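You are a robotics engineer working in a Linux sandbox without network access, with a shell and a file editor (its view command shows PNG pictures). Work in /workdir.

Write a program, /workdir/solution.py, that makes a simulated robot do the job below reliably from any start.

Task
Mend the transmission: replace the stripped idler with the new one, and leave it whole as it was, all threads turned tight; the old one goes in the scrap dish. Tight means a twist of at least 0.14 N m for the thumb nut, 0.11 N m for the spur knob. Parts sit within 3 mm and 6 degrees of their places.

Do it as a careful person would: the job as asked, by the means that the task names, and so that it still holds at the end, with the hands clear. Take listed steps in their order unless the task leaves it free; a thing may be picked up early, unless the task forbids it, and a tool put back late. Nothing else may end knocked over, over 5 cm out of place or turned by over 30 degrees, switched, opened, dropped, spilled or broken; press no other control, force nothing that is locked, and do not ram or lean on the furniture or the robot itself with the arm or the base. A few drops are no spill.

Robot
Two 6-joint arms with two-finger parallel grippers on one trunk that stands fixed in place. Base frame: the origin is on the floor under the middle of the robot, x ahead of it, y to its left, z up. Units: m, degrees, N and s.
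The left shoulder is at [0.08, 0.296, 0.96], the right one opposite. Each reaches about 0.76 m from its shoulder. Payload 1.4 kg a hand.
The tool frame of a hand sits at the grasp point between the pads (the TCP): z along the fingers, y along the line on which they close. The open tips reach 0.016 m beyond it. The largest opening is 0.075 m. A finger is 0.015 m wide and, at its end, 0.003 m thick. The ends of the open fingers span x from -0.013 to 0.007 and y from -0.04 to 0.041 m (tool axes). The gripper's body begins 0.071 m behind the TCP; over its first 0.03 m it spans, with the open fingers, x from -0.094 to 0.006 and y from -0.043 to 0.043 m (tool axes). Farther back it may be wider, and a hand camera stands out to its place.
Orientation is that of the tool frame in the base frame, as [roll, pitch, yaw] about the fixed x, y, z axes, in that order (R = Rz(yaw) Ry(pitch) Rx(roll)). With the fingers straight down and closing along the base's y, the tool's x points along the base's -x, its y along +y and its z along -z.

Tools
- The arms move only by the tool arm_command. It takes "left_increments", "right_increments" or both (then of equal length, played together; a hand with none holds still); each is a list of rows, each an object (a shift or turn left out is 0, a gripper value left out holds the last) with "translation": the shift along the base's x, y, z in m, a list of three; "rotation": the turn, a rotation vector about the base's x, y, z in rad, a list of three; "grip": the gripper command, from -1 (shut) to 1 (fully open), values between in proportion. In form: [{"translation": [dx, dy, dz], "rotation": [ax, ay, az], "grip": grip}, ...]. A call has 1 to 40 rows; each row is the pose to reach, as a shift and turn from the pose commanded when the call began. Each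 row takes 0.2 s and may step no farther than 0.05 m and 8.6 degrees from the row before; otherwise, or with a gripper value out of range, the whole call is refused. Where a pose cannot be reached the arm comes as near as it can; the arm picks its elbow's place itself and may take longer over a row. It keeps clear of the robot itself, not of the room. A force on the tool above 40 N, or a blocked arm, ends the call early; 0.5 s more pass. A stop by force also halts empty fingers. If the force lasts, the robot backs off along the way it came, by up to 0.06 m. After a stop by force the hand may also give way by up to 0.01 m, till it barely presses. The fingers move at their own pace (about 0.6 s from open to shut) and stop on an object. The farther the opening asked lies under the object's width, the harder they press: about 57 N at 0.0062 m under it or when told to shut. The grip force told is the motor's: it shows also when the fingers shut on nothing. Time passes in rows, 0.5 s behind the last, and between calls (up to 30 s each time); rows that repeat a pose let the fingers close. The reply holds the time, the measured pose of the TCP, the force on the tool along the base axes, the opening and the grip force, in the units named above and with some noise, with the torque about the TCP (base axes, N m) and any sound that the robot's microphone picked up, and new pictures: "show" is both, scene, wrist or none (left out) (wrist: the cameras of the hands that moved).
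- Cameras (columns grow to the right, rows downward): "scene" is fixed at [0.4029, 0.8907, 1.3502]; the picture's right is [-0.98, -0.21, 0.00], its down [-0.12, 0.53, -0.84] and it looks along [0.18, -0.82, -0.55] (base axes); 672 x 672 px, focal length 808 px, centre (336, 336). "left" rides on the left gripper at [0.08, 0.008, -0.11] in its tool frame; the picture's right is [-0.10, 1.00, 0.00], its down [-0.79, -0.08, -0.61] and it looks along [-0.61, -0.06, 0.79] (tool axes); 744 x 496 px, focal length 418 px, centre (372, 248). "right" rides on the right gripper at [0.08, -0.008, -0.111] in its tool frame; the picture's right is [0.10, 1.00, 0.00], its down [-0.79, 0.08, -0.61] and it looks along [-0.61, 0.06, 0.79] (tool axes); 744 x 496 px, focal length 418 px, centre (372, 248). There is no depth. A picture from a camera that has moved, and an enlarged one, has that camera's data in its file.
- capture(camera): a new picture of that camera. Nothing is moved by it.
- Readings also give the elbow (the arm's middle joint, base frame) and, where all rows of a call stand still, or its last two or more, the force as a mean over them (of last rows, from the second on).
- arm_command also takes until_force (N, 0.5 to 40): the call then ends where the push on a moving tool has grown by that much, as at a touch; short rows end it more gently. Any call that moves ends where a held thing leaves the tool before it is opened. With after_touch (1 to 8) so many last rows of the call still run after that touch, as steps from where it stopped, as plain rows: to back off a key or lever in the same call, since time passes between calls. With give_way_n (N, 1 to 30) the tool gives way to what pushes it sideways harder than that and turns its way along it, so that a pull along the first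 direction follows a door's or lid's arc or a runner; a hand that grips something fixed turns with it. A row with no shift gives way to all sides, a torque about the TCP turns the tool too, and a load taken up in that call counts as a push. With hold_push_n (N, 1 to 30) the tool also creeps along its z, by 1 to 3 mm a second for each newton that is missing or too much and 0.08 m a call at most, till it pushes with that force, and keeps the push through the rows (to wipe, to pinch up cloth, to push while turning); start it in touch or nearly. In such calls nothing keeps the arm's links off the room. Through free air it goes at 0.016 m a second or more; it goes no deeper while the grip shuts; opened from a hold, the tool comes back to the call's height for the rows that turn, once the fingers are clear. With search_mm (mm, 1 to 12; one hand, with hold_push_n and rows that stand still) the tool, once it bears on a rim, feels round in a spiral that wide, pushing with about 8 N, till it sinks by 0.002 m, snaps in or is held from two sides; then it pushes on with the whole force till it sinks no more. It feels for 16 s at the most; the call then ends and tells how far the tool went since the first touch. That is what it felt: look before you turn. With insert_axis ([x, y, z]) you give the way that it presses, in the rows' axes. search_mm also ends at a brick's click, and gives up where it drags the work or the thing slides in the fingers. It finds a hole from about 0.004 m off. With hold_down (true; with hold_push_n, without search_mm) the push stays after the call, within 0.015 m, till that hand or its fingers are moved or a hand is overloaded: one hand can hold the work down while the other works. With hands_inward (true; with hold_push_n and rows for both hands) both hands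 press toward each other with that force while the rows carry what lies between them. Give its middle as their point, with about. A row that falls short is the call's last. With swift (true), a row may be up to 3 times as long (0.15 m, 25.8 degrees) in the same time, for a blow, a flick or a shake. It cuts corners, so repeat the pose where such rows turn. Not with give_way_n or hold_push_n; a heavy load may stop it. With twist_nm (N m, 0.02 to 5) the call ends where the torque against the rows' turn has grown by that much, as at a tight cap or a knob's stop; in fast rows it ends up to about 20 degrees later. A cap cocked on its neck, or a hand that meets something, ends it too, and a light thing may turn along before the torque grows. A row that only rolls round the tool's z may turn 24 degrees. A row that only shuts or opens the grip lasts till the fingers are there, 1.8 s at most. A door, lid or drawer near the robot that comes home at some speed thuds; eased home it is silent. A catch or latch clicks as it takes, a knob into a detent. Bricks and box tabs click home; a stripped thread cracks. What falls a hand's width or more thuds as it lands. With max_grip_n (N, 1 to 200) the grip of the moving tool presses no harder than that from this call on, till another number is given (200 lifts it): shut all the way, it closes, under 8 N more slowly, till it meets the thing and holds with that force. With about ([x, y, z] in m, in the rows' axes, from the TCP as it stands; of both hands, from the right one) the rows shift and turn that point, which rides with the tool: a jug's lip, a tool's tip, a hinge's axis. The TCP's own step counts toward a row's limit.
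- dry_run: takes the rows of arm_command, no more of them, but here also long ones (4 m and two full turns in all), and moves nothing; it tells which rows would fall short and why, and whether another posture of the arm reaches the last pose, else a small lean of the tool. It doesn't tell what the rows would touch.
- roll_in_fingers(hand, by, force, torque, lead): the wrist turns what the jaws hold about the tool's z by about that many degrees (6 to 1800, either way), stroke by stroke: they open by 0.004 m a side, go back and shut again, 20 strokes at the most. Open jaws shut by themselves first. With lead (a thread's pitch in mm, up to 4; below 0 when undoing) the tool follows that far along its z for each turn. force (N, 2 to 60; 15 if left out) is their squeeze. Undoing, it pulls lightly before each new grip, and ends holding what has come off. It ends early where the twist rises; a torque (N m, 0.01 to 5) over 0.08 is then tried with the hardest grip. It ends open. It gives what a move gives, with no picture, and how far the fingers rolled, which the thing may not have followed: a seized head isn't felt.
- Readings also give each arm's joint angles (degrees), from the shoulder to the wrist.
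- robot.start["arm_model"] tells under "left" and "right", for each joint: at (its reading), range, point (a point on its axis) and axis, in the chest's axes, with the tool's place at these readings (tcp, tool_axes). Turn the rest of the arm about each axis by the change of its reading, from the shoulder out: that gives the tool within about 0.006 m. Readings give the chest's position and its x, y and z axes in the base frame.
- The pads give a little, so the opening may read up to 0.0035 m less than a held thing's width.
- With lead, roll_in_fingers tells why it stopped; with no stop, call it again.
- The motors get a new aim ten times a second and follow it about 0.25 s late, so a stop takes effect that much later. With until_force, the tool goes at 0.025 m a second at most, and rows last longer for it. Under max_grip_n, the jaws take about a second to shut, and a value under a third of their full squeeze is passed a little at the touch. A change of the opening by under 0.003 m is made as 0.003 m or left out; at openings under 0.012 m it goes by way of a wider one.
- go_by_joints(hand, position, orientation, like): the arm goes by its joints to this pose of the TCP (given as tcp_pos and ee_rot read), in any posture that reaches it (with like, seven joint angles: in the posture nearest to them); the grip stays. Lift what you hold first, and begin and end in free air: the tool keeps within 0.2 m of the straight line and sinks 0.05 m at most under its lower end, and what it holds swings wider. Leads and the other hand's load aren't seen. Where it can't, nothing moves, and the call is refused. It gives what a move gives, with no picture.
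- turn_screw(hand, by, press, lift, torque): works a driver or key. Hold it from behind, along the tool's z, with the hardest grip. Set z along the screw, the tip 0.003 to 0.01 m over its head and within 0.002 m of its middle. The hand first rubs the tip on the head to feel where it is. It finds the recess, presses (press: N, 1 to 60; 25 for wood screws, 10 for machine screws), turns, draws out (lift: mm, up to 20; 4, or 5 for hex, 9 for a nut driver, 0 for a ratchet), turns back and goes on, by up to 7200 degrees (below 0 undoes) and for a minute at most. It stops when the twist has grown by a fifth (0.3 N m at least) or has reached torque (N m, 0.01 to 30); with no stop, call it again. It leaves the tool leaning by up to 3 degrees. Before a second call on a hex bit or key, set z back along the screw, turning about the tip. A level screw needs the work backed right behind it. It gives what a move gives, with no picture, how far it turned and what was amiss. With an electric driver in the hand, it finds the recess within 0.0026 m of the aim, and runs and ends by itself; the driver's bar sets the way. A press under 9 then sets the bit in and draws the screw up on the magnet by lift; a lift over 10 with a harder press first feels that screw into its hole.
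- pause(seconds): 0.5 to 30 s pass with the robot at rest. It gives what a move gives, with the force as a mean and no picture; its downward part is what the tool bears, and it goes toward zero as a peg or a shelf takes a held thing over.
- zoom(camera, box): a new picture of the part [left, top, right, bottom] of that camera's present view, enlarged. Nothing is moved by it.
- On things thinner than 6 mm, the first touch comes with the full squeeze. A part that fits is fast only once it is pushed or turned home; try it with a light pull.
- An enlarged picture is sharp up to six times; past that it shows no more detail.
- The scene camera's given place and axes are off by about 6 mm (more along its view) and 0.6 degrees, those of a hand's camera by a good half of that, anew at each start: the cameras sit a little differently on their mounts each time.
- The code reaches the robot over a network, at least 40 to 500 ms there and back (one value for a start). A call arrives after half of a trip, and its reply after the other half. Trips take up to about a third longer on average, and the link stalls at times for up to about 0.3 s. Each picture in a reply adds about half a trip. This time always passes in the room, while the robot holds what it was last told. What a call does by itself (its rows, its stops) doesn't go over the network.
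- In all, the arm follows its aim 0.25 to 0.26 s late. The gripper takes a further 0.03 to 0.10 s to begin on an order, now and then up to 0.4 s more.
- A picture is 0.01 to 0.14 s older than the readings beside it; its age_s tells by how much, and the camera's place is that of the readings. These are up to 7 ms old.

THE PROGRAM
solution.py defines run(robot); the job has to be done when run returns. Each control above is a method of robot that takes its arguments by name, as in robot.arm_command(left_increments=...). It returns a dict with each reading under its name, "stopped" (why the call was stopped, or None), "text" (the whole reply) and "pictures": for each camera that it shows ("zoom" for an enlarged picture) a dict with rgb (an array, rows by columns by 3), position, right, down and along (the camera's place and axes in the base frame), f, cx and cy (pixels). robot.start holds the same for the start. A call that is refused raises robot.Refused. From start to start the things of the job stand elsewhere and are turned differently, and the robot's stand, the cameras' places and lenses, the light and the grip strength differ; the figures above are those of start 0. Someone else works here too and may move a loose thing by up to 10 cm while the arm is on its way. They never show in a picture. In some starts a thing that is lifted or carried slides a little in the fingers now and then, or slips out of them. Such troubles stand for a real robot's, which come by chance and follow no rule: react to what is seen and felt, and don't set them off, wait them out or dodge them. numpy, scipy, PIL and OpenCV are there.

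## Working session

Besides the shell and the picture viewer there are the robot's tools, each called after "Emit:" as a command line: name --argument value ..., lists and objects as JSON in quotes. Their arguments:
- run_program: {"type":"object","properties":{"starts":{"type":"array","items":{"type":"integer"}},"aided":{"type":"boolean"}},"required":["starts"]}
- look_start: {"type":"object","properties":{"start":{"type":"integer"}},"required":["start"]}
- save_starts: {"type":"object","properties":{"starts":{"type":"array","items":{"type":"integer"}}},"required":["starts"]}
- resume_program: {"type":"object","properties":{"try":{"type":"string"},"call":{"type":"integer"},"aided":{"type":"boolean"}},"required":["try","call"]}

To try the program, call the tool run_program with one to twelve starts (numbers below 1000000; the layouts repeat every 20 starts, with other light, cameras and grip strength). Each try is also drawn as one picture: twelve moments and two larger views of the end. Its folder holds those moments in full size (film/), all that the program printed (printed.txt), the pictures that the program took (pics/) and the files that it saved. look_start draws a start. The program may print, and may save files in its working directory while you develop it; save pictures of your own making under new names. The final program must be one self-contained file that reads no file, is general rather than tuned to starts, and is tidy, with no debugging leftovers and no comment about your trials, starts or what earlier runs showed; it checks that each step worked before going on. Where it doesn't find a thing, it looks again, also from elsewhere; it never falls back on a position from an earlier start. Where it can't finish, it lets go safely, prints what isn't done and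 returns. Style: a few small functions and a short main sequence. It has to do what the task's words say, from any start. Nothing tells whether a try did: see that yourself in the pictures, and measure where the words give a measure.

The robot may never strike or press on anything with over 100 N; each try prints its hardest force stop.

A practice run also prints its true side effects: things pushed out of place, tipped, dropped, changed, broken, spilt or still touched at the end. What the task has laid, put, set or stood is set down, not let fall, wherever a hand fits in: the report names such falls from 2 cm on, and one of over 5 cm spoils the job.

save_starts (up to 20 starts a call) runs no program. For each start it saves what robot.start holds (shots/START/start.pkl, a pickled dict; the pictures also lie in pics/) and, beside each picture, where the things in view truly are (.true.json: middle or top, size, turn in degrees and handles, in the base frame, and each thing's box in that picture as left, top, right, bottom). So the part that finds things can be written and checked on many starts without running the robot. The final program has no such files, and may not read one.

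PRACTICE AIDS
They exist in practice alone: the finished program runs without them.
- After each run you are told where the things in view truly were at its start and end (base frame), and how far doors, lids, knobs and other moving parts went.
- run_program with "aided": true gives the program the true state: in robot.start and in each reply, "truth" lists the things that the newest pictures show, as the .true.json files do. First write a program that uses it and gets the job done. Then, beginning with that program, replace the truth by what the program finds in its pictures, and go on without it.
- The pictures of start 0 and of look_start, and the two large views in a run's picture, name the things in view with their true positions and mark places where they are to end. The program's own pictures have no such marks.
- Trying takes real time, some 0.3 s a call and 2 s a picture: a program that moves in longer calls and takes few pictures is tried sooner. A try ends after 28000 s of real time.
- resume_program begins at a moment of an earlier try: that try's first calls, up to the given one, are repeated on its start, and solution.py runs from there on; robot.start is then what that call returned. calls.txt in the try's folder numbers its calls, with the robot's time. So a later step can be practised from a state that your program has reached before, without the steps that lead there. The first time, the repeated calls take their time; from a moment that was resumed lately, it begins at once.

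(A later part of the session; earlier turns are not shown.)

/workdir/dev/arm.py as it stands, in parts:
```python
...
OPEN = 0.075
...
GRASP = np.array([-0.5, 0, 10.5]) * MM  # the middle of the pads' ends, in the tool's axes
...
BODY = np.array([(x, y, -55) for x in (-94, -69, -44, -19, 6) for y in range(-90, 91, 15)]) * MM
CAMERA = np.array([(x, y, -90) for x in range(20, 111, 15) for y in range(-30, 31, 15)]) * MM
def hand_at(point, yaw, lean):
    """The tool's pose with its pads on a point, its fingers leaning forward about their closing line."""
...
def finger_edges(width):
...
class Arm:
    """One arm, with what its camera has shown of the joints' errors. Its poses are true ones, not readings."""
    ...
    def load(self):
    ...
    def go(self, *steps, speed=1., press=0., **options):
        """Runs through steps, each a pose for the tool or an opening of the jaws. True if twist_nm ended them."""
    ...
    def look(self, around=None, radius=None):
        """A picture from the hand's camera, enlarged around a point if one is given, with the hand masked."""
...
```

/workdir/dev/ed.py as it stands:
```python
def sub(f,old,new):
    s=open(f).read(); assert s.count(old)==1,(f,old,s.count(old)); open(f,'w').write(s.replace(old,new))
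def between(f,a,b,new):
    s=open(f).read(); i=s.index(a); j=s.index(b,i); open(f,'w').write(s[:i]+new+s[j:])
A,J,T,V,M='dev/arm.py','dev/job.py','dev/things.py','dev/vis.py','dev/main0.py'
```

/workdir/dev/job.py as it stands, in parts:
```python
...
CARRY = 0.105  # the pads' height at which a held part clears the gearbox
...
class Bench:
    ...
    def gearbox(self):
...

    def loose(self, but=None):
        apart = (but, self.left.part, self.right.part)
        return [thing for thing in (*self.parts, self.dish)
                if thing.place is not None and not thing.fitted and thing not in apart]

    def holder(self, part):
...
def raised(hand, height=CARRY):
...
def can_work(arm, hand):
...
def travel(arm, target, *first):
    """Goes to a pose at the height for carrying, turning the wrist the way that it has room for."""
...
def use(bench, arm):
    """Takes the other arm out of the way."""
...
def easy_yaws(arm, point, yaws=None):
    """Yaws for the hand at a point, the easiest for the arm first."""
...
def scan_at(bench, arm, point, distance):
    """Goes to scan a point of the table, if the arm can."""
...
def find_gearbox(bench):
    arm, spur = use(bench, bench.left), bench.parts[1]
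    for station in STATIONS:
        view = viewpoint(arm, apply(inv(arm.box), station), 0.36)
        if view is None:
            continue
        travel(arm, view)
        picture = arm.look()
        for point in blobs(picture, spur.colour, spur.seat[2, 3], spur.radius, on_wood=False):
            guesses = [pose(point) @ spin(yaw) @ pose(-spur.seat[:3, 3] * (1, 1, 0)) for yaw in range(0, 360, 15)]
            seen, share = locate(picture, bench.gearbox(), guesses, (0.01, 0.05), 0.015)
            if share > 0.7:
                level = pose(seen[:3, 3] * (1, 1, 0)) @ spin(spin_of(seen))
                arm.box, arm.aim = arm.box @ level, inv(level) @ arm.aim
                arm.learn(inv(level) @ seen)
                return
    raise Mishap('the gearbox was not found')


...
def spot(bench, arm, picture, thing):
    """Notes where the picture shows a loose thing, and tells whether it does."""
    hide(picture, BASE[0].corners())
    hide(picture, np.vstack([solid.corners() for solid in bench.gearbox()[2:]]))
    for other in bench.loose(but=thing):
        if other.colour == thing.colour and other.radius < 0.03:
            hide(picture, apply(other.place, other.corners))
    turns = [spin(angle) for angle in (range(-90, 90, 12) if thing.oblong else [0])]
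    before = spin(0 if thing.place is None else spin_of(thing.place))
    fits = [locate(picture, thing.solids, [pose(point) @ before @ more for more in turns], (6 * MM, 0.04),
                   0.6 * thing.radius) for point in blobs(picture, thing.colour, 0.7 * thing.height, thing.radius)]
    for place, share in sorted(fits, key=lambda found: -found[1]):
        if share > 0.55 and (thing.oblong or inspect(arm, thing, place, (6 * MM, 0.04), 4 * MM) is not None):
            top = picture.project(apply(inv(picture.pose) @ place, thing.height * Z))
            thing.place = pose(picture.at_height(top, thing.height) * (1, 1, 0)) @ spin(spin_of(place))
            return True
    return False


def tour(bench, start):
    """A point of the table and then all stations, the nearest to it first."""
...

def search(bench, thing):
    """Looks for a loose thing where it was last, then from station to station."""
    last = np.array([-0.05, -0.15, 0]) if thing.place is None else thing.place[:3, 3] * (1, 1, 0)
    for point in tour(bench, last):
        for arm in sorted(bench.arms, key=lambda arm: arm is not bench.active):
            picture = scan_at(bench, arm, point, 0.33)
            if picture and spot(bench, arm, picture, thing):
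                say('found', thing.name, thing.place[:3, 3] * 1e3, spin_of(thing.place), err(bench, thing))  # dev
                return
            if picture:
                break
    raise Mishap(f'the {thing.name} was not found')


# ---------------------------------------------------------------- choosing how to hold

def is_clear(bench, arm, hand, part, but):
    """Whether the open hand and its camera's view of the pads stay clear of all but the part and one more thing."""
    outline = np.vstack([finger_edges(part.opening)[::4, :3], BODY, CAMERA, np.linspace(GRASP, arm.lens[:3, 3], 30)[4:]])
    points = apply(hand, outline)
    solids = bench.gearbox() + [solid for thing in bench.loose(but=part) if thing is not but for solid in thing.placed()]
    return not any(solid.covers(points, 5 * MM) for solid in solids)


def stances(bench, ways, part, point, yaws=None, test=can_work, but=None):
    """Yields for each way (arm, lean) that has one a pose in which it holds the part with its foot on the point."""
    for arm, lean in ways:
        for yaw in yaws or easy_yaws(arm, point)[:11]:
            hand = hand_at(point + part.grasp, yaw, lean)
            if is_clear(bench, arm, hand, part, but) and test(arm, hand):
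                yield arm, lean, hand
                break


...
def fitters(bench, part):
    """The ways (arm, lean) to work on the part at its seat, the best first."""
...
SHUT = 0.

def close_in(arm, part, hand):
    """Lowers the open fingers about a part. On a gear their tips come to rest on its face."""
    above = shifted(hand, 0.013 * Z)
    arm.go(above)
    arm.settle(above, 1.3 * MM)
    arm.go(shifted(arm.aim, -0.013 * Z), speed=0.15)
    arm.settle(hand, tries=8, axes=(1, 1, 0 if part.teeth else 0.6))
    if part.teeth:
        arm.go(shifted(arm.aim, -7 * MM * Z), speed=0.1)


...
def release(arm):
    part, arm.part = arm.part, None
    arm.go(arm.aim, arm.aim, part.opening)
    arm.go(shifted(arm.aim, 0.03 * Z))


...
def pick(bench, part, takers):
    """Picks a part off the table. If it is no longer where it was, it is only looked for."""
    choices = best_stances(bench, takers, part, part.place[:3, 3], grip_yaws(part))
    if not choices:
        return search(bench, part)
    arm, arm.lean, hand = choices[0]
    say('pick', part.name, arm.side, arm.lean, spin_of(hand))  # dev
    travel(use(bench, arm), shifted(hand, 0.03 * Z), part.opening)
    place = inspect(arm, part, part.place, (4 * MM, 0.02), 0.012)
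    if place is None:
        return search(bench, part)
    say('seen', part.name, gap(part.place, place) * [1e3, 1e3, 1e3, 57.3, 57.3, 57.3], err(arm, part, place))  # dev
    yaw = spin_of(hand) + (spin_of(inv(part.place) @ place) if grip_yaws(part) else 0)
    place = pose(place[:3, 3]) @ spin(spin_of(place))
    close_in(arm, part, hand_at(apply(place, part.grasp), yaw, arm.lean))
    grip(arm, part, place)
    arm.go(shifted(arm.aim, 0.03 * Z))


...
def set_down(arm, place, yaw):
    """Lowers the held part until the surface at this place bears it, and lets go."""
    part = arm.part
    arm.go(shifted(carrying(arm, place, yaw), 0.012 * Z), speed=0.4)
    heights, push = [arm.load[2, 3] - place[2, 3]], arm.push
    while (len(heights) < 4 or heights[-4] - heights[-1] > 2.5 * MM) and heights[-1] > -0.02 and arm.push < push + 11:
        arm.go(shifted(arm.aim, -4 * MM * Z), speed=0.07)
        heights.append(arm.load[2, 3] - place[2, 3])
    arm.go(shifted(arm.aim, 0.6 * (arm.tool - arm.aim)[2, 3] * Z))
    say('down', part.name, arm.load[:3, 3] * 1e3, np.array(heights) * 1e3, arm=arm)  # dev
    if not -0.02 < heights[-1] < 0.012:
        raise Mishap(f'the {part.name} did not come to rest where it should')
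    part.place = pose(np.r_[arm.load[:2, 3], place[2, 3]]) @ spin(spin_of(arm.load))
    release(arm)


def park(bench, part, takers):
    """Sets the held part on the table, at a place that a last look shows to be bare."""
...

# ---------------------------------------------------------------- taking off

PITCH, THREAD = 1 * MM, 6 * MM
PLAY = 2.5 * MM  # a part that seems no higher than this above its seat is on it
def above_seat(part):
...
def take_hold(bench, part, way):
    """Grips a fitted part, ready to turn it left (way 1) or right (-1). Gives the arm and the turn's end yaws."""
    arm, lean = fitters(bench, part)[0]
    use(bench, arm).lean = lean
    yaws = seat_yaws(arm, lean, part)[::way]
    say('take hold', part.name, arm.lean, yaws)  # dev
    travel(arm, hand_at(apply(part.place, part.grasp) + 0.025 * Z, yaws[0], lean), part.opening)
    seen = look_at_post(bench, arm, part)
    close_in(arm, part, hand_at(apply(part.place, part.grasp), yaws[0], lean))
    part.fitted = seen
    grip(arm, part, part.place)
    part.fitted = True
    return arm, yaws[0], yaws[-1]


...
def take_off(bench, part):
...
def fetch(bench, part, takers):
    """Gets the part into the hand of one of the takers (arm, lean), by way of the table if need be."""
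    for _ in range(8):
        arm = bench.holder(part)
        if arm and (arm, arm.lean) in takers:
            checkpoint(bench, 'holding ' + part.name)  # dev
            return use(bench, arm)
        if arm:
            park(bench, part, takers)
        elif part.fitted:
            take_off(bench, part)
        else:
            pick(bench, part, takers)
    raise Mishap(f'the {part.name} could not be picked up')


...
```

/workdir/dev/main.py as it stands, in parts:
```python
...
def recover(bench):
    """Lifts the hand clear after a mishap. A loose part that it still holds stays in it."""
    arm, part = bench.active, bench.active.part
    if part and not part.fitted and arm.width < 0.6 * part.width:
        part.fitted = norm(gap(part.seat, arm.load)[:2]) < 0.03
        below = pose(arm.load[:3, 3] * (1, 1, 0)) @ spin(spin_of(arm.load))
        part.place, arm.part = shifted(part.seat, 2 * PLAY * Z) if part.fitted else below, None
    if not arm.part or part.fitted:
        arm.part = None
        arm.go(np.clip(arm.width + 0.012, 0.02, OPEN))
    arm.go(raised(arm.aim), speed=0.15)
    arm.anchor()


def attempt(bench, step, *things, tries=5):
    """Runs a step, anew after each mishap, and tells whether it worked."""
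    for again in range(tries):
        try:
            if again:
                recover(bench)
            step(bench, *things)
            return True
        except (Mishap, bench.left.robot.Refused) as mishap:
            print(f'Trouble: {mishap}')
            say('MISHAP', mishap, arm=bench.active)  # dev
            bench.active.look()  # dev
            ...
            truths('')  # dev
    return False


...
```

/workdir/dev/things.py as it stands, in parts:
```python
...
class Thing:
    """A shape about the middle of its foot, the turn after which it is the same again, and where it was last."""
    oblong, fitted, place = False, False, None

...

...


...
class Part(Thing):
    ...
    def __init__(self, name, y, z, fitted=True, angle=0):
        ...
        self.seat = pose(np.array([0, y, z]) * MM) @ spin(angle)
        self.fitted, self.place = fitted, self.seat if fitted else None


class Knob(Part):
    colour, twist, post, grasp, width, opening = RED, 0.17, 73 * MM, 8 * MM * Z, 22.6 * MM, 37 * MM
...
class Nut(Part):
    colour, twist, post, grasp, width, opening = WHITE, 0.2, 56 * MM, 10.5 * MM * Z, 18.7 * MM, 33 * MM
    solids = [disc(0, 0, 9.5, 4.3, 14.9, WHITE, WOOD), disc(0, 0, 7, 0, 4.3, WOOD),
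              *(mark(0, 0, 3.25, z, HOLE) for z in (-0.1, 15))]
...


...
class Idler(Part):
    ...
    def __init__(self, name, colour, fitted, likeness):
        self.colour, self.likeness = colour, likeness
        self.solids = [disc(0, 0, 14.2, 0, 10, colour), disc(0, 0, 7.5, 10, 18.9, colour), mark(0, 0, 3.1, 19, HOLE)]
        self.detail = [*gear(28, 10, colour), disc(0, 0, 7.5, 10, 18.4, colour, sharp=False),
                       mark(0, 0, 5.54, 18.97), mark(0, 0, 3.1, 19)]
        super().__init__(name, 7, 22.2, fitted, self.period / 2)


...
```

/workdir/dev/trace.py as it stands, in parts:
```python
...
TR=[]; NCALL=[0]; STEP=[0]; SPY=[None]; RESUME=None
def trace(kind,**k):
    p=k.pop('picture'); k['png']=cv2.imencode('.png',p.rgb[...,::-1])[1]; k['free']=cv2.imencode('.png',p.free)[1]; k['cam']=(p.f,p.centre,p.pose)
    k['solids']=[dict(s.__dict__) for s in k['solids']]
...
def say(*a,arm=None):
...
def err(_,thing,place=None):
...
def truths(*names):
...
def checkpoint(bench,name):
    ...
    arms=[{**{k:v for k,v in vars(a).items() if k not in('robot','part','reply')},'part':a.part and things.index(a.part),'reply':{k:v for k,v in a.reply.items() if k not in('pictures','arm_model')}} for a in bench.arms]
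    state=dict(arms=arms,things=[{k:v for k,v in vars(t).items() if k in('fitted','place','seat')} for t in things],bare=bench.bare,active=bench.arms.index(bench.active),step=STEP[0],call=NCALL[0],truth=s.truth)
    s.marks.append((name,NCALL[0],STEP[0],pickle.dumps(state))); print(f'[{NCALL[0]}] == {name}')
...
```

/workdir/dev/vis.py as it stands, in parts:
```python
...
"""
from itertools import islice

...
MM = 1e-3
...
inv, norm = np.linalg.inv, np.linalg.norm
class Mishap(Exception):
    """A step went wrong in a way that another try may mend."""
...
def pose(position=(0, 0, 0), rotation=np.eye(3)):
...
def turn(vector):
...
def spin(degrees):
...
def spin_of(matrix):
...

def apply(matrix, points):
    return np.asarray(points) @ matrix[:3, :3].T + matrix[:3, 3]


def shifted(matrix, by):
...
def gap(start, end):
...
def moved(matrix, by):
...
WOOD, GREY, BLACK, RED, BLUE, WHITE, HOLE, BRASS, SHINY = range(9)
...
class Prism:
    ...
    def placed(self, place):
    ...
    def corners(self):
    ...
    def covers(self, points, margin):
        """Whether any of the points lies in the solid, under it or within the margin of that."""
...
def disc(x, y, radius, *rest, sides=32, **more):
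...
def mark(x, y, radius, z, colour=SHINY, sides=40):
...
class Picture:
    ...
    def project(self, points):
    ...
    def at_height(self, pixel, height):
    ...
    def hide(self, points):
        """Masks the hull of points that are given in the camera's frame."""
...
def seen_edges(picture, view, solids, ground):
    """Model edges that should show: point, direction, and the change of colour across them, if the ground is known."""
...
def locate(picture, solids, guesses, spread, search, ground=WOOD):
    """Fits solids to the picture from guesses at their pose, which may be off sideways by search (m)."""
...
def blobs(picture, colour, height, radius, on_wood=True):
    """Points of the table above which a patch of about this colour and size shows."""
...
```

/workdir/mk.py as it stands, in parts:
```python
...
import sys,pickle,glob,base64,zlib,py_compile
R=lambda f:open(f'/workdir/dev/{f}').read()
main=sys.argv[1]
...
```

```bash
cd /workdir; cat > /tmp/e.py <<'E'
import sys; sys.path.insert(0,'/workdir/dev')
from ed import *
M='dev/main.py'
sub(V,'''def apply(matrix, points):''','''def tilt_of(matrix):
    return np.degrees(np.arccos(np.clip(matrix[2, 2], -1, 1)))


def levelled(matrix, height=0.):
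    return pose((*matrix[:2, 3], height)) @ spin(spin_of(matrix))


def apply(matrix, points):''')
sub(V,"from itertools import islice","from itertools import islice, product")
sub(T,"disc(0, 0, 9.5, 4.3, 14.9, WHITE, WOOD), disc(0, 0, 7, 0, 4.3, WOOD),","disc(0, 0, 9.4, 4.3, 14.9, WHITE, WOOD), disc(0, 0, 6.6, 0, 4.3, WOOD),")
sub(T,"    oblong, fitted, place = False, False, None","    oblong, fitted, dropped, place = False, False, False, None")
sub(T,"""        self.fitted, self.place = fitted, self.seat if fitted else None
""","""        self.fitted, self.place = fitted, self.seat if fitted else None
        body = self.solids[0].corners()
        self.middle, self.girth = body.mean(0), np.ptp(body[:, 0])
""")
sub(T,"""        self.solids = [disc(0, 0, 14.2, 0, 10, colour), disc(0, 0, 7.5, 10, 18.9, colour), mark(0, 0, 3.1, 19, HOLE)]
""","""        self.solids = [disc(0, 0, 14.2, 0, 10, colour), disc(0, 0, 7.5, 10, 18.9, colour),
                       *(mark(0, 0, 3.1, z, HOLE) for z in (-0.1, 19))]
""")
sub(J,"""    def loose(self, but=None):
        apart = (but, self.left.part, self.right.part)
        return [thing for thing in (*self.parts, self.dish)
                if thing.place is not None and not thing.fitted and thing not in apart]
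""","""    def loose(self, *but):
        apart = (*but, self.left.part, self.right.part)
        return [thing for thing in (*self.parts, self.dish)
                if thing.place is not None and not thing.fitted and thing not in apart]

    def solids(self, *but):
        return self.gearbox() + [solid for thing in self.loose(*but) for solid in thing.placed()]
""")
sub(J,"bench.loose(but=thing):","bench.loose(thing):")
between(J,"def search(bench, thing):","# ---------------------------------------------------------------- choosing",'''def search(bench, thing, spot=spot):
    """Looks for a loose thing where it was last, then from station to station."""
    last = np.array([-0.05, -0.15, 0]) if thing.place is None else thing.place[:3, 3] * (1, 1, 0)
    for point in tour(bench, last):
        for arm in sorted(bench.arms, key=lambda arm: arm is not bench.active):
            picture = scan_at(bench, arm, point, 0.33)
            if picture and spot(bench, arm, picture, thing):
                say('found', thing.name, thing.place[:3, 3] * 1e3, spin_of(thing.place), tilt_of(thing.place), err(bench, thing))  # dev
                return
            if picture:
                break
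    thing.dropped = True
    raise Mishap(f'the {thing.name} was not found')


''')
between(J,"def is_clear(","def stances(",'''def is_clear(arm, hand, opening, solids):
    """Whether the open hand and its camera's view of the pads stay clear of some solids."""
    outline = np.vstack([finger_edges(opening)[::4, :3], BODY, CAMERA, np.linspace(GRASP, arm.lens[:3, 3], 30)[4:]])
    return not any(solid.covers(apply(hand, outline), 5 * MM) for solid in solids)


''')
sub(J,"""    for arm, lean in ways:
        for yaw in yaws or easy_yaws(arm, point)[:11]:
            hand = hand_at(point + part.grasp, yaw, lean)
            if is_clear(bench, arm, hand, part, but) and test(arm, hand):""","""    solids = bench.solids(part, but)
    for arm, lean in ways:
        for yaw in yaws or easy_yaws(arm, point)[:11]:
            hand = hand_at(point + part.grasp, yaw, lean)
            if is_clear(arm, hand, part.opening, solids) and test(arm, hand):""")
sub(J,'''def close_in(arm, part, hand):
    """Lowers the open fingers about a part. On a gear their tips come to rest on its face."""''','''def close_in(arm, hand, on_face=False):
    """Lowers the open fingers about a part, on a gear until their tips rest on its face."""''')
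sub(J,"""0 if part.teeth else 0.6))
    if part.teeth:
""","""0 if on_face else 0.6))
    if on_face:
""")
sub(J,"close_in(arm, part, hand_at(apply(place, part.grasp), yaw, arm.lean))","close_in(arm, hand_at(apply(place, part.grasp), yaw, arm.lean), part.teeth)")
sub(J,"close_in(arm, part, hand_at(apply(part.place, part.grasp), yaws[0], lean))","close_in(arm, hand_at(apply(part.place, part.grasp), yaws[0], lean), part.teeth)")
sub(J,"    arm.go(arm.aim, arm.aim, part.opening)\n","    arm.go(arm.aim, arm.aim, max(part.opening, arm.width + 8 * MM))\n")
sub(J,"""    if not choices:
        return search(bench, part)
""","""    if not choices:
        return turn_over(bench, part)
""")
sub(J,"    place = pose(place[:3, 3]) @ spin(spin_of(place))\n","    place = levelled(place, place[2, 3])\n")
sub(J,"    part.place = pose(np.r_[arm.load[:2, 3], place[2, 3]]) @ spin(spin_of(arm.load))\n","    part.place = levelled(arm.load, place[2, 3])\n")
sub(J,"""                level = pose(seen[:3, 3] * (1, 1, 0)) @ spin(spin_of(seen))
""","""                level = levelled(seen)
""")
sub(J,"""# ---------------------------------------------------------------- taking off
""",'''# ---------------------------------------------------------------- a part that was dropped

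RESTS = [np.eye(3), turn(X * np.pi), *(turn(Z * a) @ turn(X * np.pi / 2) for a in np.radians(range(0, 360, 30)))]
ALL_LEANS = range(-30, 41, 10)


def make_out(bench, arm, part, guesses):
    """Yields poses near the guesses in which the part may lie, each with how much of a new picture it explains."""
    picture = arm.look(apply(guesses[0], part.middle), 8 * part.radius)
    taken = [solid for solid in bench.solids(part, bench.dish) if solid.sharp]
    for place in guesses:
        for reach in (0.6, 0.1):
            place, share = locate(picture, part.solids, [place], (0.01, 0.3), reach * part.radius, SHINY)
        middle = apply(place, [part.middle])
        if share > 0.6 and middle[0, 2] > 0 and not any(solid.covers(middle, -MM) for solid in taken):
            yield place, (share - 0.4) * len(seen_edges(picture, inv(picture.pose) @ place, part.solids, SHINY))


def spot_dropped(bench, arm, picture, part):
    """Notes where the picture shows a part, on its post or lying anyhow, and tells whether it does."""
    for solid in bench.solids(part):
        if solid.top == part.colour or part.colour == WHITE and solid.top in (GREY, SHINY):
            hide(picture, solid.corners())
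    rests = [spin(spin_of(part.place) + angle)[:3, :3] for angle in range(-90, 90, 15)] if part.oblong else RESTS
    fits = list(make_out(bench, arm, part, [shifted(part.seat, rise * MM * Z) for rise in (0, 7, 14)]))
    for point in blobs(picture, part.colour, 0.01, part.radius, on_wood=False):
        pixel = picture.project(apply(inv(picture.pose), point + 0.01 * Z))
        guesses = [pose(picture.at_height(pixel, height), rest) @ pose(-part.middle)
                   for height in (0.01, 0.035) for rest in rests]
        fits += make_out(bench, arm, part, guesses) if point[0] < 0.1 else []
    part.place = max(fits, key=lambda found: found[1], default=[part.place])[0]
    say('fits', *[f'{apply(p, part.middle) * 1e3} {tilt_of(p):.0f} {s:.0f};' for p, s in sorted(fits, key=lambda f: -f[1])[:5]])  # dev
    return bool(fits)


def body_grip(part, yaw, lean):
    """The tool's pose that has the pads on the widest of a part, however that lies."""
    return raised(hand_at(apply(part.place, part.middle), yaw, lean), 9 * MM)


def best_turn(bench, part, opening):
    """An arm, a yaw and a lean to take the part with, and the lean that then has it nearest to upright."""
    def badness(plan):
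        yaw, lean, then = plan
        upright = body_grip(part, yaw, then) @ inv(body_grip(part, yaw, lean)) @ part.place
        return tilt_of(upright) + 0.1 * (abs(lean - 20) + abs(then - 20)) + 0.03 * abs(yaw)
    yaws = [(spin_of(part.place) + side) % 360 - 180 for side in (90, 270)] if part.oblong else range(-120, 121, 10)
    plans = [min(product([yaw], [lean], ALL_LEANS), key=badness) for yaw in yaws for lean in ALL_LEANS]
    solids = bench.solids(part, bench.dish)
    for slack, (yaw, lean, then), arm in product((0, 0.008, 0.025), sorted(plans, key=badness), bench.arms):
        hand = body_grip(part, yaw, lean)
        if is_clear(arm, shifted(hand, slack * Z), opening, solids) and can_work(arm, hand):
            return arm, yaw, lean, then
    raise Mishap(f'the {part.name} is out of reach')


def turn_over(bench, part):
    """Takes a part that is hard to get at, and puts it where there is room, as upright as the wrist allows."""
    opening, part.dropped = min(part.girth + 16 * MM, OPEN), True
    arm, yaw, lean, arm.lean = best_turn(bench, part, opening)
    say('turn over', part.name, arm.side, yaw, lean, arm.lean)  # dev
    travel(use(bench, arm), shifted(body_grip(part, yaw, lean), 0.04 * Z), opening)
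    part.place = next(make_out(bench, arm, part, [part.place]), [part.place])[0]
    say('close up', apply(part.place, part.middle) * 1e3, tilt_of(part.place), err(bench, part))  # dev
    close_in(arm, body_grip(part, yaw, lean))
    arm.go(SHUT, max_grip_n=50)
    say('body grip', arm=arm)  # dev
    arm.part, arm.held = part, inv(hand_at(part.grasp, yaw - spin_of(part.place), arm.lean))
    arm.go(raised(arm.aim, CARRY + 0.025), speed=0.3)
    park(bench, part, fitters(bench, part))


def rescue(bench, part):
    """Finds a dropped part, and turns it over unless it stands on its post or on the table."""
    search(bench, part, spot_dropped)
    upright, rise = tilt_of(part.place) < 12, apply(part.place, part.corners)[:, 2].max() - part.height
    if upright and norm(gap(part.seat, part.place)[:2]) < 5 * MM:
        part.place, part.fitted, part.dropped = shifted(part.seat, Z * max(above_seat(part), 2 * PLAY)), True, False
    elif upright and rise < 6 * MM:
        part.place, part.dropped = levelled(part.place), False
    else:
        turn_over(bench, part)


# ---------------------------------------------------------------- taking off
''')
sub(J,"""    for _ in range(8):
        arm = bench.holder(part)
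        if arm and (arm, arm.lean) in takers:""","""    for _ in range(12):
        arm = bench.holder(part)
        if arm and (arm, arm.lean) in takers and not part.dropped:""")
sub(J,"""        elif part.fitted:
            take_off(bench, part)
""","""        elif part.fitted:
            take_off(bench, part)
        elif part.dropped:
            rescue(bench, part)
""")
sub(M,"""        part.fitted = norm(gap(part.seat, arm.load)[:2]) < 0.03
        below = pose(arm.load[:3, 3] * (1, 1, 0)) @ spin(spin_of(arm.load))
        part.place, arm.part = shifted(part.seat, 2 * PLAY * Z) if part.fitted else below, None
""","""        part.place, part.dropped, arm.part = levelled(arm.load), True, None
""")
sub(M,"tries=5","tries=7")
sub(M,"""            if again:
                recover(bench)
""","""            if again:
                recover(bench)
                checkpoint(bench, 'recovered')  # dev
""")
sub('dev/trace.py',"if k in('fitted','place','seat')","if k in('fitted','place','seat','dropped')")
sub('dev/trace.py',"""    p=k.pop('picture'); k['png']""","""    if k['ground']==SHINY and TR and TR[-1]['call']==NCALL[0]:
        if k['share']>TR[-1]['share']: TR[-1].update(view=k['view'],share=k['share'])
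        return
    p=k.pop('picture'); k['png']""")
E
python3 /tmp/e.py; cat > dev/drop.py <<'E'


# ---- dev: lets carried things fall on purpose, to practise the recovery
import random
DROP=dict(p=0.3,n=0,rng=None,armed=None,part=None,steps=set(),most=4)
_go=Arm.go
def _dropping_go(self,*steps,speed=1.,press=0.,**options):
    d=DROP; part=self.part
    if d['rng'] is None: d['rng']=random.Random(int(abs(self.robot.start['left_tcp_pos'][0])*1e6+self.f*1e3)+NCALL[0]+SALT)
    rng=d['rng']
    if part is not d['part']:
        d['part']=part; d['armed']=rng.uniform(0.0,0.16) if part and rng.random()<d['p'] and d['n']<d['most'] and STEP[0] not in d['steps'] and not part.dropped else None
    if part and not part.fitted and d['armed'] is not None and not press and not options and all(np.ndim(s) for s in steps):
        last=self.aim
        for i,s in enumerate(steps):
            way=gap(last,s); L=norm(way[:3])*(min(apply(s,GRASP)[2],apply(last,GRASP)[2])>0.06)
            if L>d['armed']:
                at=moved(last,way*d['armed']/L); d['armed']=None; d['n']+=1; d['steps'].add(STEP[0])
                _go(self,*steps[:i],at,speed=speed)
                say('DROP',part.name,self.load[:3,3]*1e3)
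                self.part=None
                _go(self,part.width+0.006,moved(at,way*min(0.01/L,1)),self.aim,SHUT,SHUT)
                self.part=part
                self.robot.capture(camera='scene'); truths(part.name[-3:])
                raise Mishap('drop')
            d['armed']-=L; last=s
    return _go(self,*steps,speed=speed,press=press,**options)
Arm.go=_dropping_go
SALT=0
E
cat > dev/x11.py <<'E'


def attempt(bench, step, *things, tries=4, _attempt=attempt):
    return _attempt(bench, step, *things, tries=tries)
E
sed -i "s/print('\\\\n'.join(l\[:110\] for l/print('\\\\n'.join(l.split('|')[0][:100] for l/" dev/trace.py; tail -2 dev/trace.py; python3 mk.py main.py,drop.py,x11.py
```

```text
        pickle.dump((TR,s.log,s.marks),open('trace.pkl','wb'))
        print('\n'.join(l.split('|')[0][:100] for l in txt.split('\n') if any(w in l for w in ('MISHAP','FAILED','Error','text:')))[-700:])
```

Emit:
run_program --starts '[60,61,62,63,64,65]' --aided true

```text
start 60: the program ran to its end; ended at 1766 s after 1277 calls; force stops 0; side effects: none; picture: runs/037_start60/film.png
truly, at the start (base frame, m): idler middle [0.559, 0.036, 0.749], turned 127.0 degrees; transmission cover middle [0.56, 0.202, 0.775], turned -90.0 degrees; spur gear middle [0.56, 0.232, 0.796], turned -90.0 degrees; thumb nut middle [0.56, 0.272, 0.793], turned -90.0 degrees; thumb nut middle [0.56, 0.132, 0.793], turned -90.0 degrees; spur knob middle [0.56, 0.232, 0.81], turned -90.0 degrees; gear scrap top [0.528, -0.086, 0.744], turned -138.0 degrees; scrap dish middle [0.528, -0.086, 0.752], turned -138.0 degrees
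truly, at the end (base frame, m): top gear middle [0.56, 0.232, 0.78], turned -91.0 degrees; output gear middle [0.56, 0.173, 0.771], turned -90.0 degrees; idler middle [0.4, 0.299, 0.749], turned -136.0 degrees; transmission cover middle [0.547, 0.414, 0.75], turned 15.0 degrees; spur gear middle [0.455, 0.311, 0.747], turned 30.0 degrees; thumb nut middle [0.409, 0.239, 0.747], turned -16.0 degrees; thumb nut middle [0.487, 0.208, 0.747], turned -5.0 degrees; spur knob middle [0.455, 0.252, 0.747], turned -16.0 degrees; stripped idler middle [0.53, -0.087, 0.753], turned -48.0 degrees; gear scrap top [0.529, -0.086, 0.744], turned -138.0 degrees
 not made out in hand new idler
[867] MISHAP the new idler could not be picked up 
[891] MISHAP? not made out in hand new idler
[923] MISHAP? not made out in hand new idler
[953] MISHAP? not made out in hand new idler
[983] MISHAP? not made out in hand new idler
[1018] MISHAP? not made out in hand new idler
[1059] MISHAP? not made out in hand new idler
[1089] MISHAP? not made out in hand new idler
[1121] MISHAP? not made out in hand new idler
[1156] MISHAP? not made out in hand new idler
[1191] MISHAP? not made out in hand new idler
[1224] MISHAP? not made out in hand new idler
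[1257] MISHAP? not made out in hand new idler
[1271] MISHAP the new idler could not be picked up 
FAILED at step 10

start 61: the program ran to its end; ended at 529 s after 315 calls; force stops 0; side effects: none; picture: runs/037_start61/film.png
truly, at the start (base frame, m): idler middle [0.286, 0.04, 0.749], turned -134.0 degrees; transmission cover middle [0.41, 0.102, 0.775], turned -90.0 degrees; spur gear middle [0.41, 0.132, 0.796], turned -90.0 degrees; thumb nut middle [0.41, 0.172, 0.793], turned -90.0 degrees; thumb nut middle [0.41, 0.032, 0.793], turned -90.0 degrees; spur knob middle [0.41, 0.132, 0.81], turned -90.0 degrees; gear scrap top [0.442, -0.207, 0.744], turned -76.0 degrees; scrap dish middle [0.442, -0.207, 0.752], turned -76.0 degrees; leaflet middle [0.712, 0.115, 0.873], turned -74.0 degrees
truly, at the end (base frame, m): idler middle [0.286, 0.04, 0.749], turned -134.0 degrees; transmission cover middle [0.41, 0.102, 0.775], turned -90.0 degrees; spur gear middle [0.41, 0.133, 0.796], turned -90.0 degrees; thumb nut middle [0.41, 0.172, 0.793], turned -90.0 degrees; thumb nut middle [0.41, 0.032, 0.793], turned -90.0 degrees; spur knob middle [0.245, 0.003, 0.752], turned -90.0 degrees; gear scrap top [0.442, -0.207, 0.744], turned -76.0 degrees; scrap dish middle [0.442, -0.207, 0.752], turned -76.0 degrees
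[86] MISHAP drop 
[138] MISHAP the spur knob is not in the fingers 
[181] MISHAP? not made out in hand spur knob
[207] MISHAP? not made out in hand spur knob
[240] MISHAP? not made out in hand spur knob
[268] MISHAP? not made out in hand spur knob
[292] MISHAP? not made out in hand spur knob
[303] text: right hand out of reach, approached as far as the arm can: row 5 (row 5: joint 4 at its 
[303] MISHAP the right arm fell short 
[309] text: right hand out of reach, approached as far as the arm can: row 2 (row 2: joint 4 at its 
[309] MISHAP the right arm fell short 
FAILED at step 4

start 62: the program ran to its end; ended at 276 s after 160 calls; force stops 0; side effects: none; picture: runs/037_start62/film.png
truly, at the start (base frame, m): idler middle [0.333, -0.038, 0.749], turned -23.0 degrees; transmission cover middle [0.51, 0.102, 0.775], turned -90.0 degrees; spur gear middle [0.51, 0.132, 0.796], turned -90.0 degrees; thumb nut middle [0.51, 0.172, 0.793], turned -90.0 degrees; thumb nut middle [0.51, 0.032, 0.793], turned -90.0 degrees; spur knob middle [0.51, 0.132, 0.81], turned -90.0 degrees; gear scrap top [0.525, -0.21, 0.744], turned -91.0 degrees; scrap dish middle [0.525, -0.21, 0.752], turned -91.0 degrees
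truly, at the end (base frame, m): top gear middle [0.51, 0.132, 0.78], turned -90.0 degrees; idler middle [0.333, -0.038, 0.749], turned -23.0 degrees; transmission cover middle [0.51, 0.102, 0.775], turned -90.0 degrees; spur gear middle [0.51, 0.132, 0.796], turned -90.0 degrees; thumb nut middle [0.51, 0.172, 0.793], turned -90.0 degrees; thumb nut middle [0.51, 0.032, 0.793], turned -90.0 degrees; spur knob middle [0.371, 0.152, 0.752], turned -180.0 degrees; gear scrap top [0.525, -0.21, 0.744], turned -91.0 degrees; scrap dish middle [0.525, -0.21, 0.752], turned -91.0 degrees
[104] MISHAP drop 
[131] MISHAP? not made out in hand spur knob
[142] text: left hand out of reach, approached as far as the arm can: row 6 (row 6: joint 4 at its e
[142] MISHAP the left arm fell short 
[148] text: left hand out of reach, approached as far as the arm can: row 2 (row 2: joint 4 at its e
[148] MISHAP the left arm fell short 
[154] text: left hand out of reach, approached as far as the arm can: row 2 (row 2: joint 4 at its e
[154] MISHAP the left arm fell short 
FAILED at step 4

start 63: the program ran to its end; ended at 343 s after 195 calls; force stops 0; side effects: none; picture: runs/037_start63/film.png
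truly, at the start (base frame, m): idler middle [0.337, 0.302, 0.749], turned -113.0 degrees; transmission cover middle [0.51, 0.202, 0.775], turned -90.0 degrees; spur gear middle [0.51, 0.232, 0.796], turned -90.0 degrees; thumb nut middle [0.51, 0.272, 0.793], turned -90.0 degrees; thumb nut middle [0.51, 0.132, 0.793], turned -90.0 degrees; spur knob middle [0.51, 0.232, 0.81], turned -90.0 degrees; gear scrap top [0.498, -0.032, 0.744], turned 52.0 degrees; scrap dish middle [0.498, -0.032, 0.752], turned 52.0 degrees
truly, at the end (base frame, m): top gear middle [0.51, 0.232, 0.78], turned -90.0 degrees; idler middle [0.337, 0.302, 0.749], turned -113.0 degrees; transmission cover middle [0.51, 0.202, 0.775], turned -90.0 degrees; spur gear middle [0.405, 0.215, 0.747], turned -53.0 degrees; thumb nut middle [0.51, 0.272, 0.793], turned -90.0 degrees; thumb nut middle [0.51, 0.132, 0.793], turned -90.0 degrees; spur knob middle [0.406, 0.255, 0.747], turned 0.0 degrees; gear scrap top [0.498, -0.032, 0.744], turned 52.0 degrees
[112] MISHAP drop 
[135] MISHAP? not made out in hand spur gear
[141] MISHAP the spur gear did not come to rest where it should 
[147] MISHAP? not made out in hand spur gear
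[153] MISHAP the spur gear did not come to rest where it should 
[159] MISHAP? not made out in hand spur gear
[166] MISHAP the spur gear did not come to rest where it should 
FAILED at step 5
[172] MISHAP? not made out in hand spur gear
[179] MISHAP the spur gear did not come to rest where it should 
[185] MISHAP? not made out in hand spur gear

start 64: the program ran to its end; ended at 2008 s after 976 calls; force stops 1, the hardest at 40 N; side effects: none; picture: runs/037_start64/film.png
truly, at the start (base frame, m): idler middle [0.442, -0.056, 0.749], turned 21.0 degrees; transmission cover middle [0.41, 0.102, 0.775], turned -90.0 degrees; spur gear middle [0.41, 0.132, 0.796], turned -90.0 degrees; thumb nut middle [0.41, 0.172, 0.793], turned -90.0 degrees; thumb nut middle [0.41, 0.032, 0.793], turned -90.0 degrees; spur knob middle [0.41, 0.132, 0.81], turned -90.0 degrees; gear scrap top [0.579, -0.105, 0.744], turned -120.0 degrees; scrap dish middle [0.579, -0.105, 0.752], turned -120.0 degrees; leaflet middle [0.68, 0.212, 0.873], turned -84.0 degrees
truly, at the end (base frame, m): transmission cover middle [0.411, 0.102, 0.775], turned -90.0 degrees; spur gear middle [0.41, 0.132, 0.796], turned -88.0 degrees; thumb nut middle [0.41, 0.172, 0.793], turned -68.0 degrees; thumb nut middle [0.41, 0.032, 0.793], turned 175.0 degrees; spur knob middle [0.41, 0.132, 0.81], turned -11.0 degrees; stripped idler middle [0.589, -0.103, 0.753], turned -47.0 degrees; gear scrap top [0.58, -0.105, 0.744], turned -120.0 degrees
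[203] MISHAP the left arm stopped in row 3 (left hand): the force on the tool passed its limit at 40
[373] MISHAP? not made out in hand stripped idler
[402] text: heard: thud
[403] MISHAP drop 
[429] MISHAP? not made out in hand new idler
[470] MISHAP? not made out in hand new idler
[506] MISHAP? not made out in hand new idler
[574] text: heard: thud
[575] MISHAP drop 
[599] MISHAP? not made out in hand cover

start 65: the program ran to its end; ended at 1876 s after 1148 calls; force stops 0; side effects: trans spur is still touched; picture: runs/037_start65/film.png
truly, at the start (base frame, m): idler middle [0.53, 0.12, 0.749], turned -153.0 degrees; transmission cover middle [0.46, 0.252, 0.775], turned -90.0 degrees; spur gear middle [0.46, 0.282, 0.796], turned -90.0 degrees; thumb nut middle [0.46, 0.322, 0.793], turned -90.0 degrees; thumb nut middle [0.46, 0.182, 0.793], turned -90.0 degrees; spur knob middle [0.46, 0.282, 0.81], turned -90.0 degrees; gear scrap top [0.54, -0.082, 0.744], turned -63.0 degrees; scrap dish middle [0.54, -0.082, 0.752], turned -63.0 degrees; leaflet middle [0.718, 0.314, 0.873], turned -81.0 degrees
truly, at the end (base frame, m): top gear middle [0.46, 0.282, 0.78], turned -91.0 degrees; transmission cover middle [0.46, 0.251, 0.775], turned -90.0 degrees; spur gear middle [0.367, 0.345, 0.807], turned -1.0 degrees; thumb nut middle [0.431, 0.327, 0.755], turned -2.0 degrees; thumb nut middle [0.46, 0.322, 0.793], turned 178.0 degrees; spur knob middle [0.331, 0.311, 0.747], turned -125.0 degrees; stripped idler middle [0.544, -0.081, 0.753], turned -111.0 degrees; gear scrap top [0.54, -0.082, 0.744], turned -63.0 degrees; leaflet middle [0.718, 0.314, 0.873], turned -81.0 degrees
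and right thumb nut
[1112] MISHAP? not made out in hand right thumb nut
[1115] MISHAP? not made out in hand right thumb nut
[1118] MISHAP? not made out in hand right thumb nut
[1121] MISHAP? not made out in hand right thumb nut
[1124] MISHAP? not made out in hand right thumb nut
[1127] MISHAP? not made out in hand right thumb nut
[1130] MISHAP? not made out in hand right thumb nut
[1133] MISHAP? not made out in hand right thumb nut
[1136] MISHAP? not made out in hand right thumb nut
[1139] MISHAP? not made out in hand right thumb nut
[1142] MISHAP? not made out in hand right thumb nut
[1145] MISHAP? not made out in hand right thumb nut
[1146] MISHAP no room was found for the right thumb nut
```

```bash
cd /workdir; ls; ls dev bak; wc -l dev/vis.py dev/things.py dev/arm.py dev/job.py dev/main.py; cat mk.py
```

```text
__pycache__
bak
dev
kin.py
mk.py
mk.sh
mont.py
old
pics
runs
shots
solution.py
start0
bak:
dev1
dev2
dev3
final_030.py

dev:
arm.py
armerr.py
ba.py
dbg.py
drop.py
e1.py
e2.py
e3.py
e4.py
e5.py
e6.py
e7.py
ed.py
f1.py
f2.py
f3.py
f4.py
fing.py
fitmodel.py
g1.py
g2.py
g3.py
g4.py
g5.py
g6.py
g7.py
g8.py
g9.py
h1.py
h10.py
h11.py
h12.py
h2.py
h3.py
h4.py
h5.py
h6.py
h7.py
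h8.py
h9.py
job.py
lagan.py
lib0.py
main.py
main0.py
model.py
parts0.py
pfit.py
pio.py
things.py
trace.py
vis.py
x1.py
x11.py
x2.py
x3.py
x4.py
x5.py
x6.py
x7.py
x8.py
x9.py
  313 dev/vis.py
   88 dev/things.py
  192 dev/arm.py
  687 dev/job.py
   62 dev/main.py
 1342 total
"""mk.py main.py [run call]: builds solution.py for development; mk.py final: the tidy one"""
import sys,pickle,glob,base64,zlib,py_compile
R=lambda f:open(f'/workdir/dev/{f}').read()
main=sys.argv[1]
body=''.join(R(f) for f in ('vis.py','things.py','arm.py','job.py'))
if main=='final':
    s=''.join(l for l in (body+R('main.py')).splitlines(True) if not l.rstrip().endswith('# dev'))
else:
    s=body+''.join(R(f) for f in main.split(','))+R('trace.py')
    if len(sys.argv)>2:
        marks=pickle.load(open(glob.glob(f'/workdir/runs/{sys.argv[2]}*/trace.pkl')[0],'rb'))[2]
        m=[m for m in marks if m[1]==int(sys.argv[3])][-1]; print(m[:3])
        s+=f'RESUME=pickle.loads(zlib.decompress(base64.b64decode({base64.b64encode(zlib.compress(m[3]))!r})))\n'
open('/workdir/solution.py','w').write(s); py_compile.compile('/workdir/solution.py',doraise=True)
```

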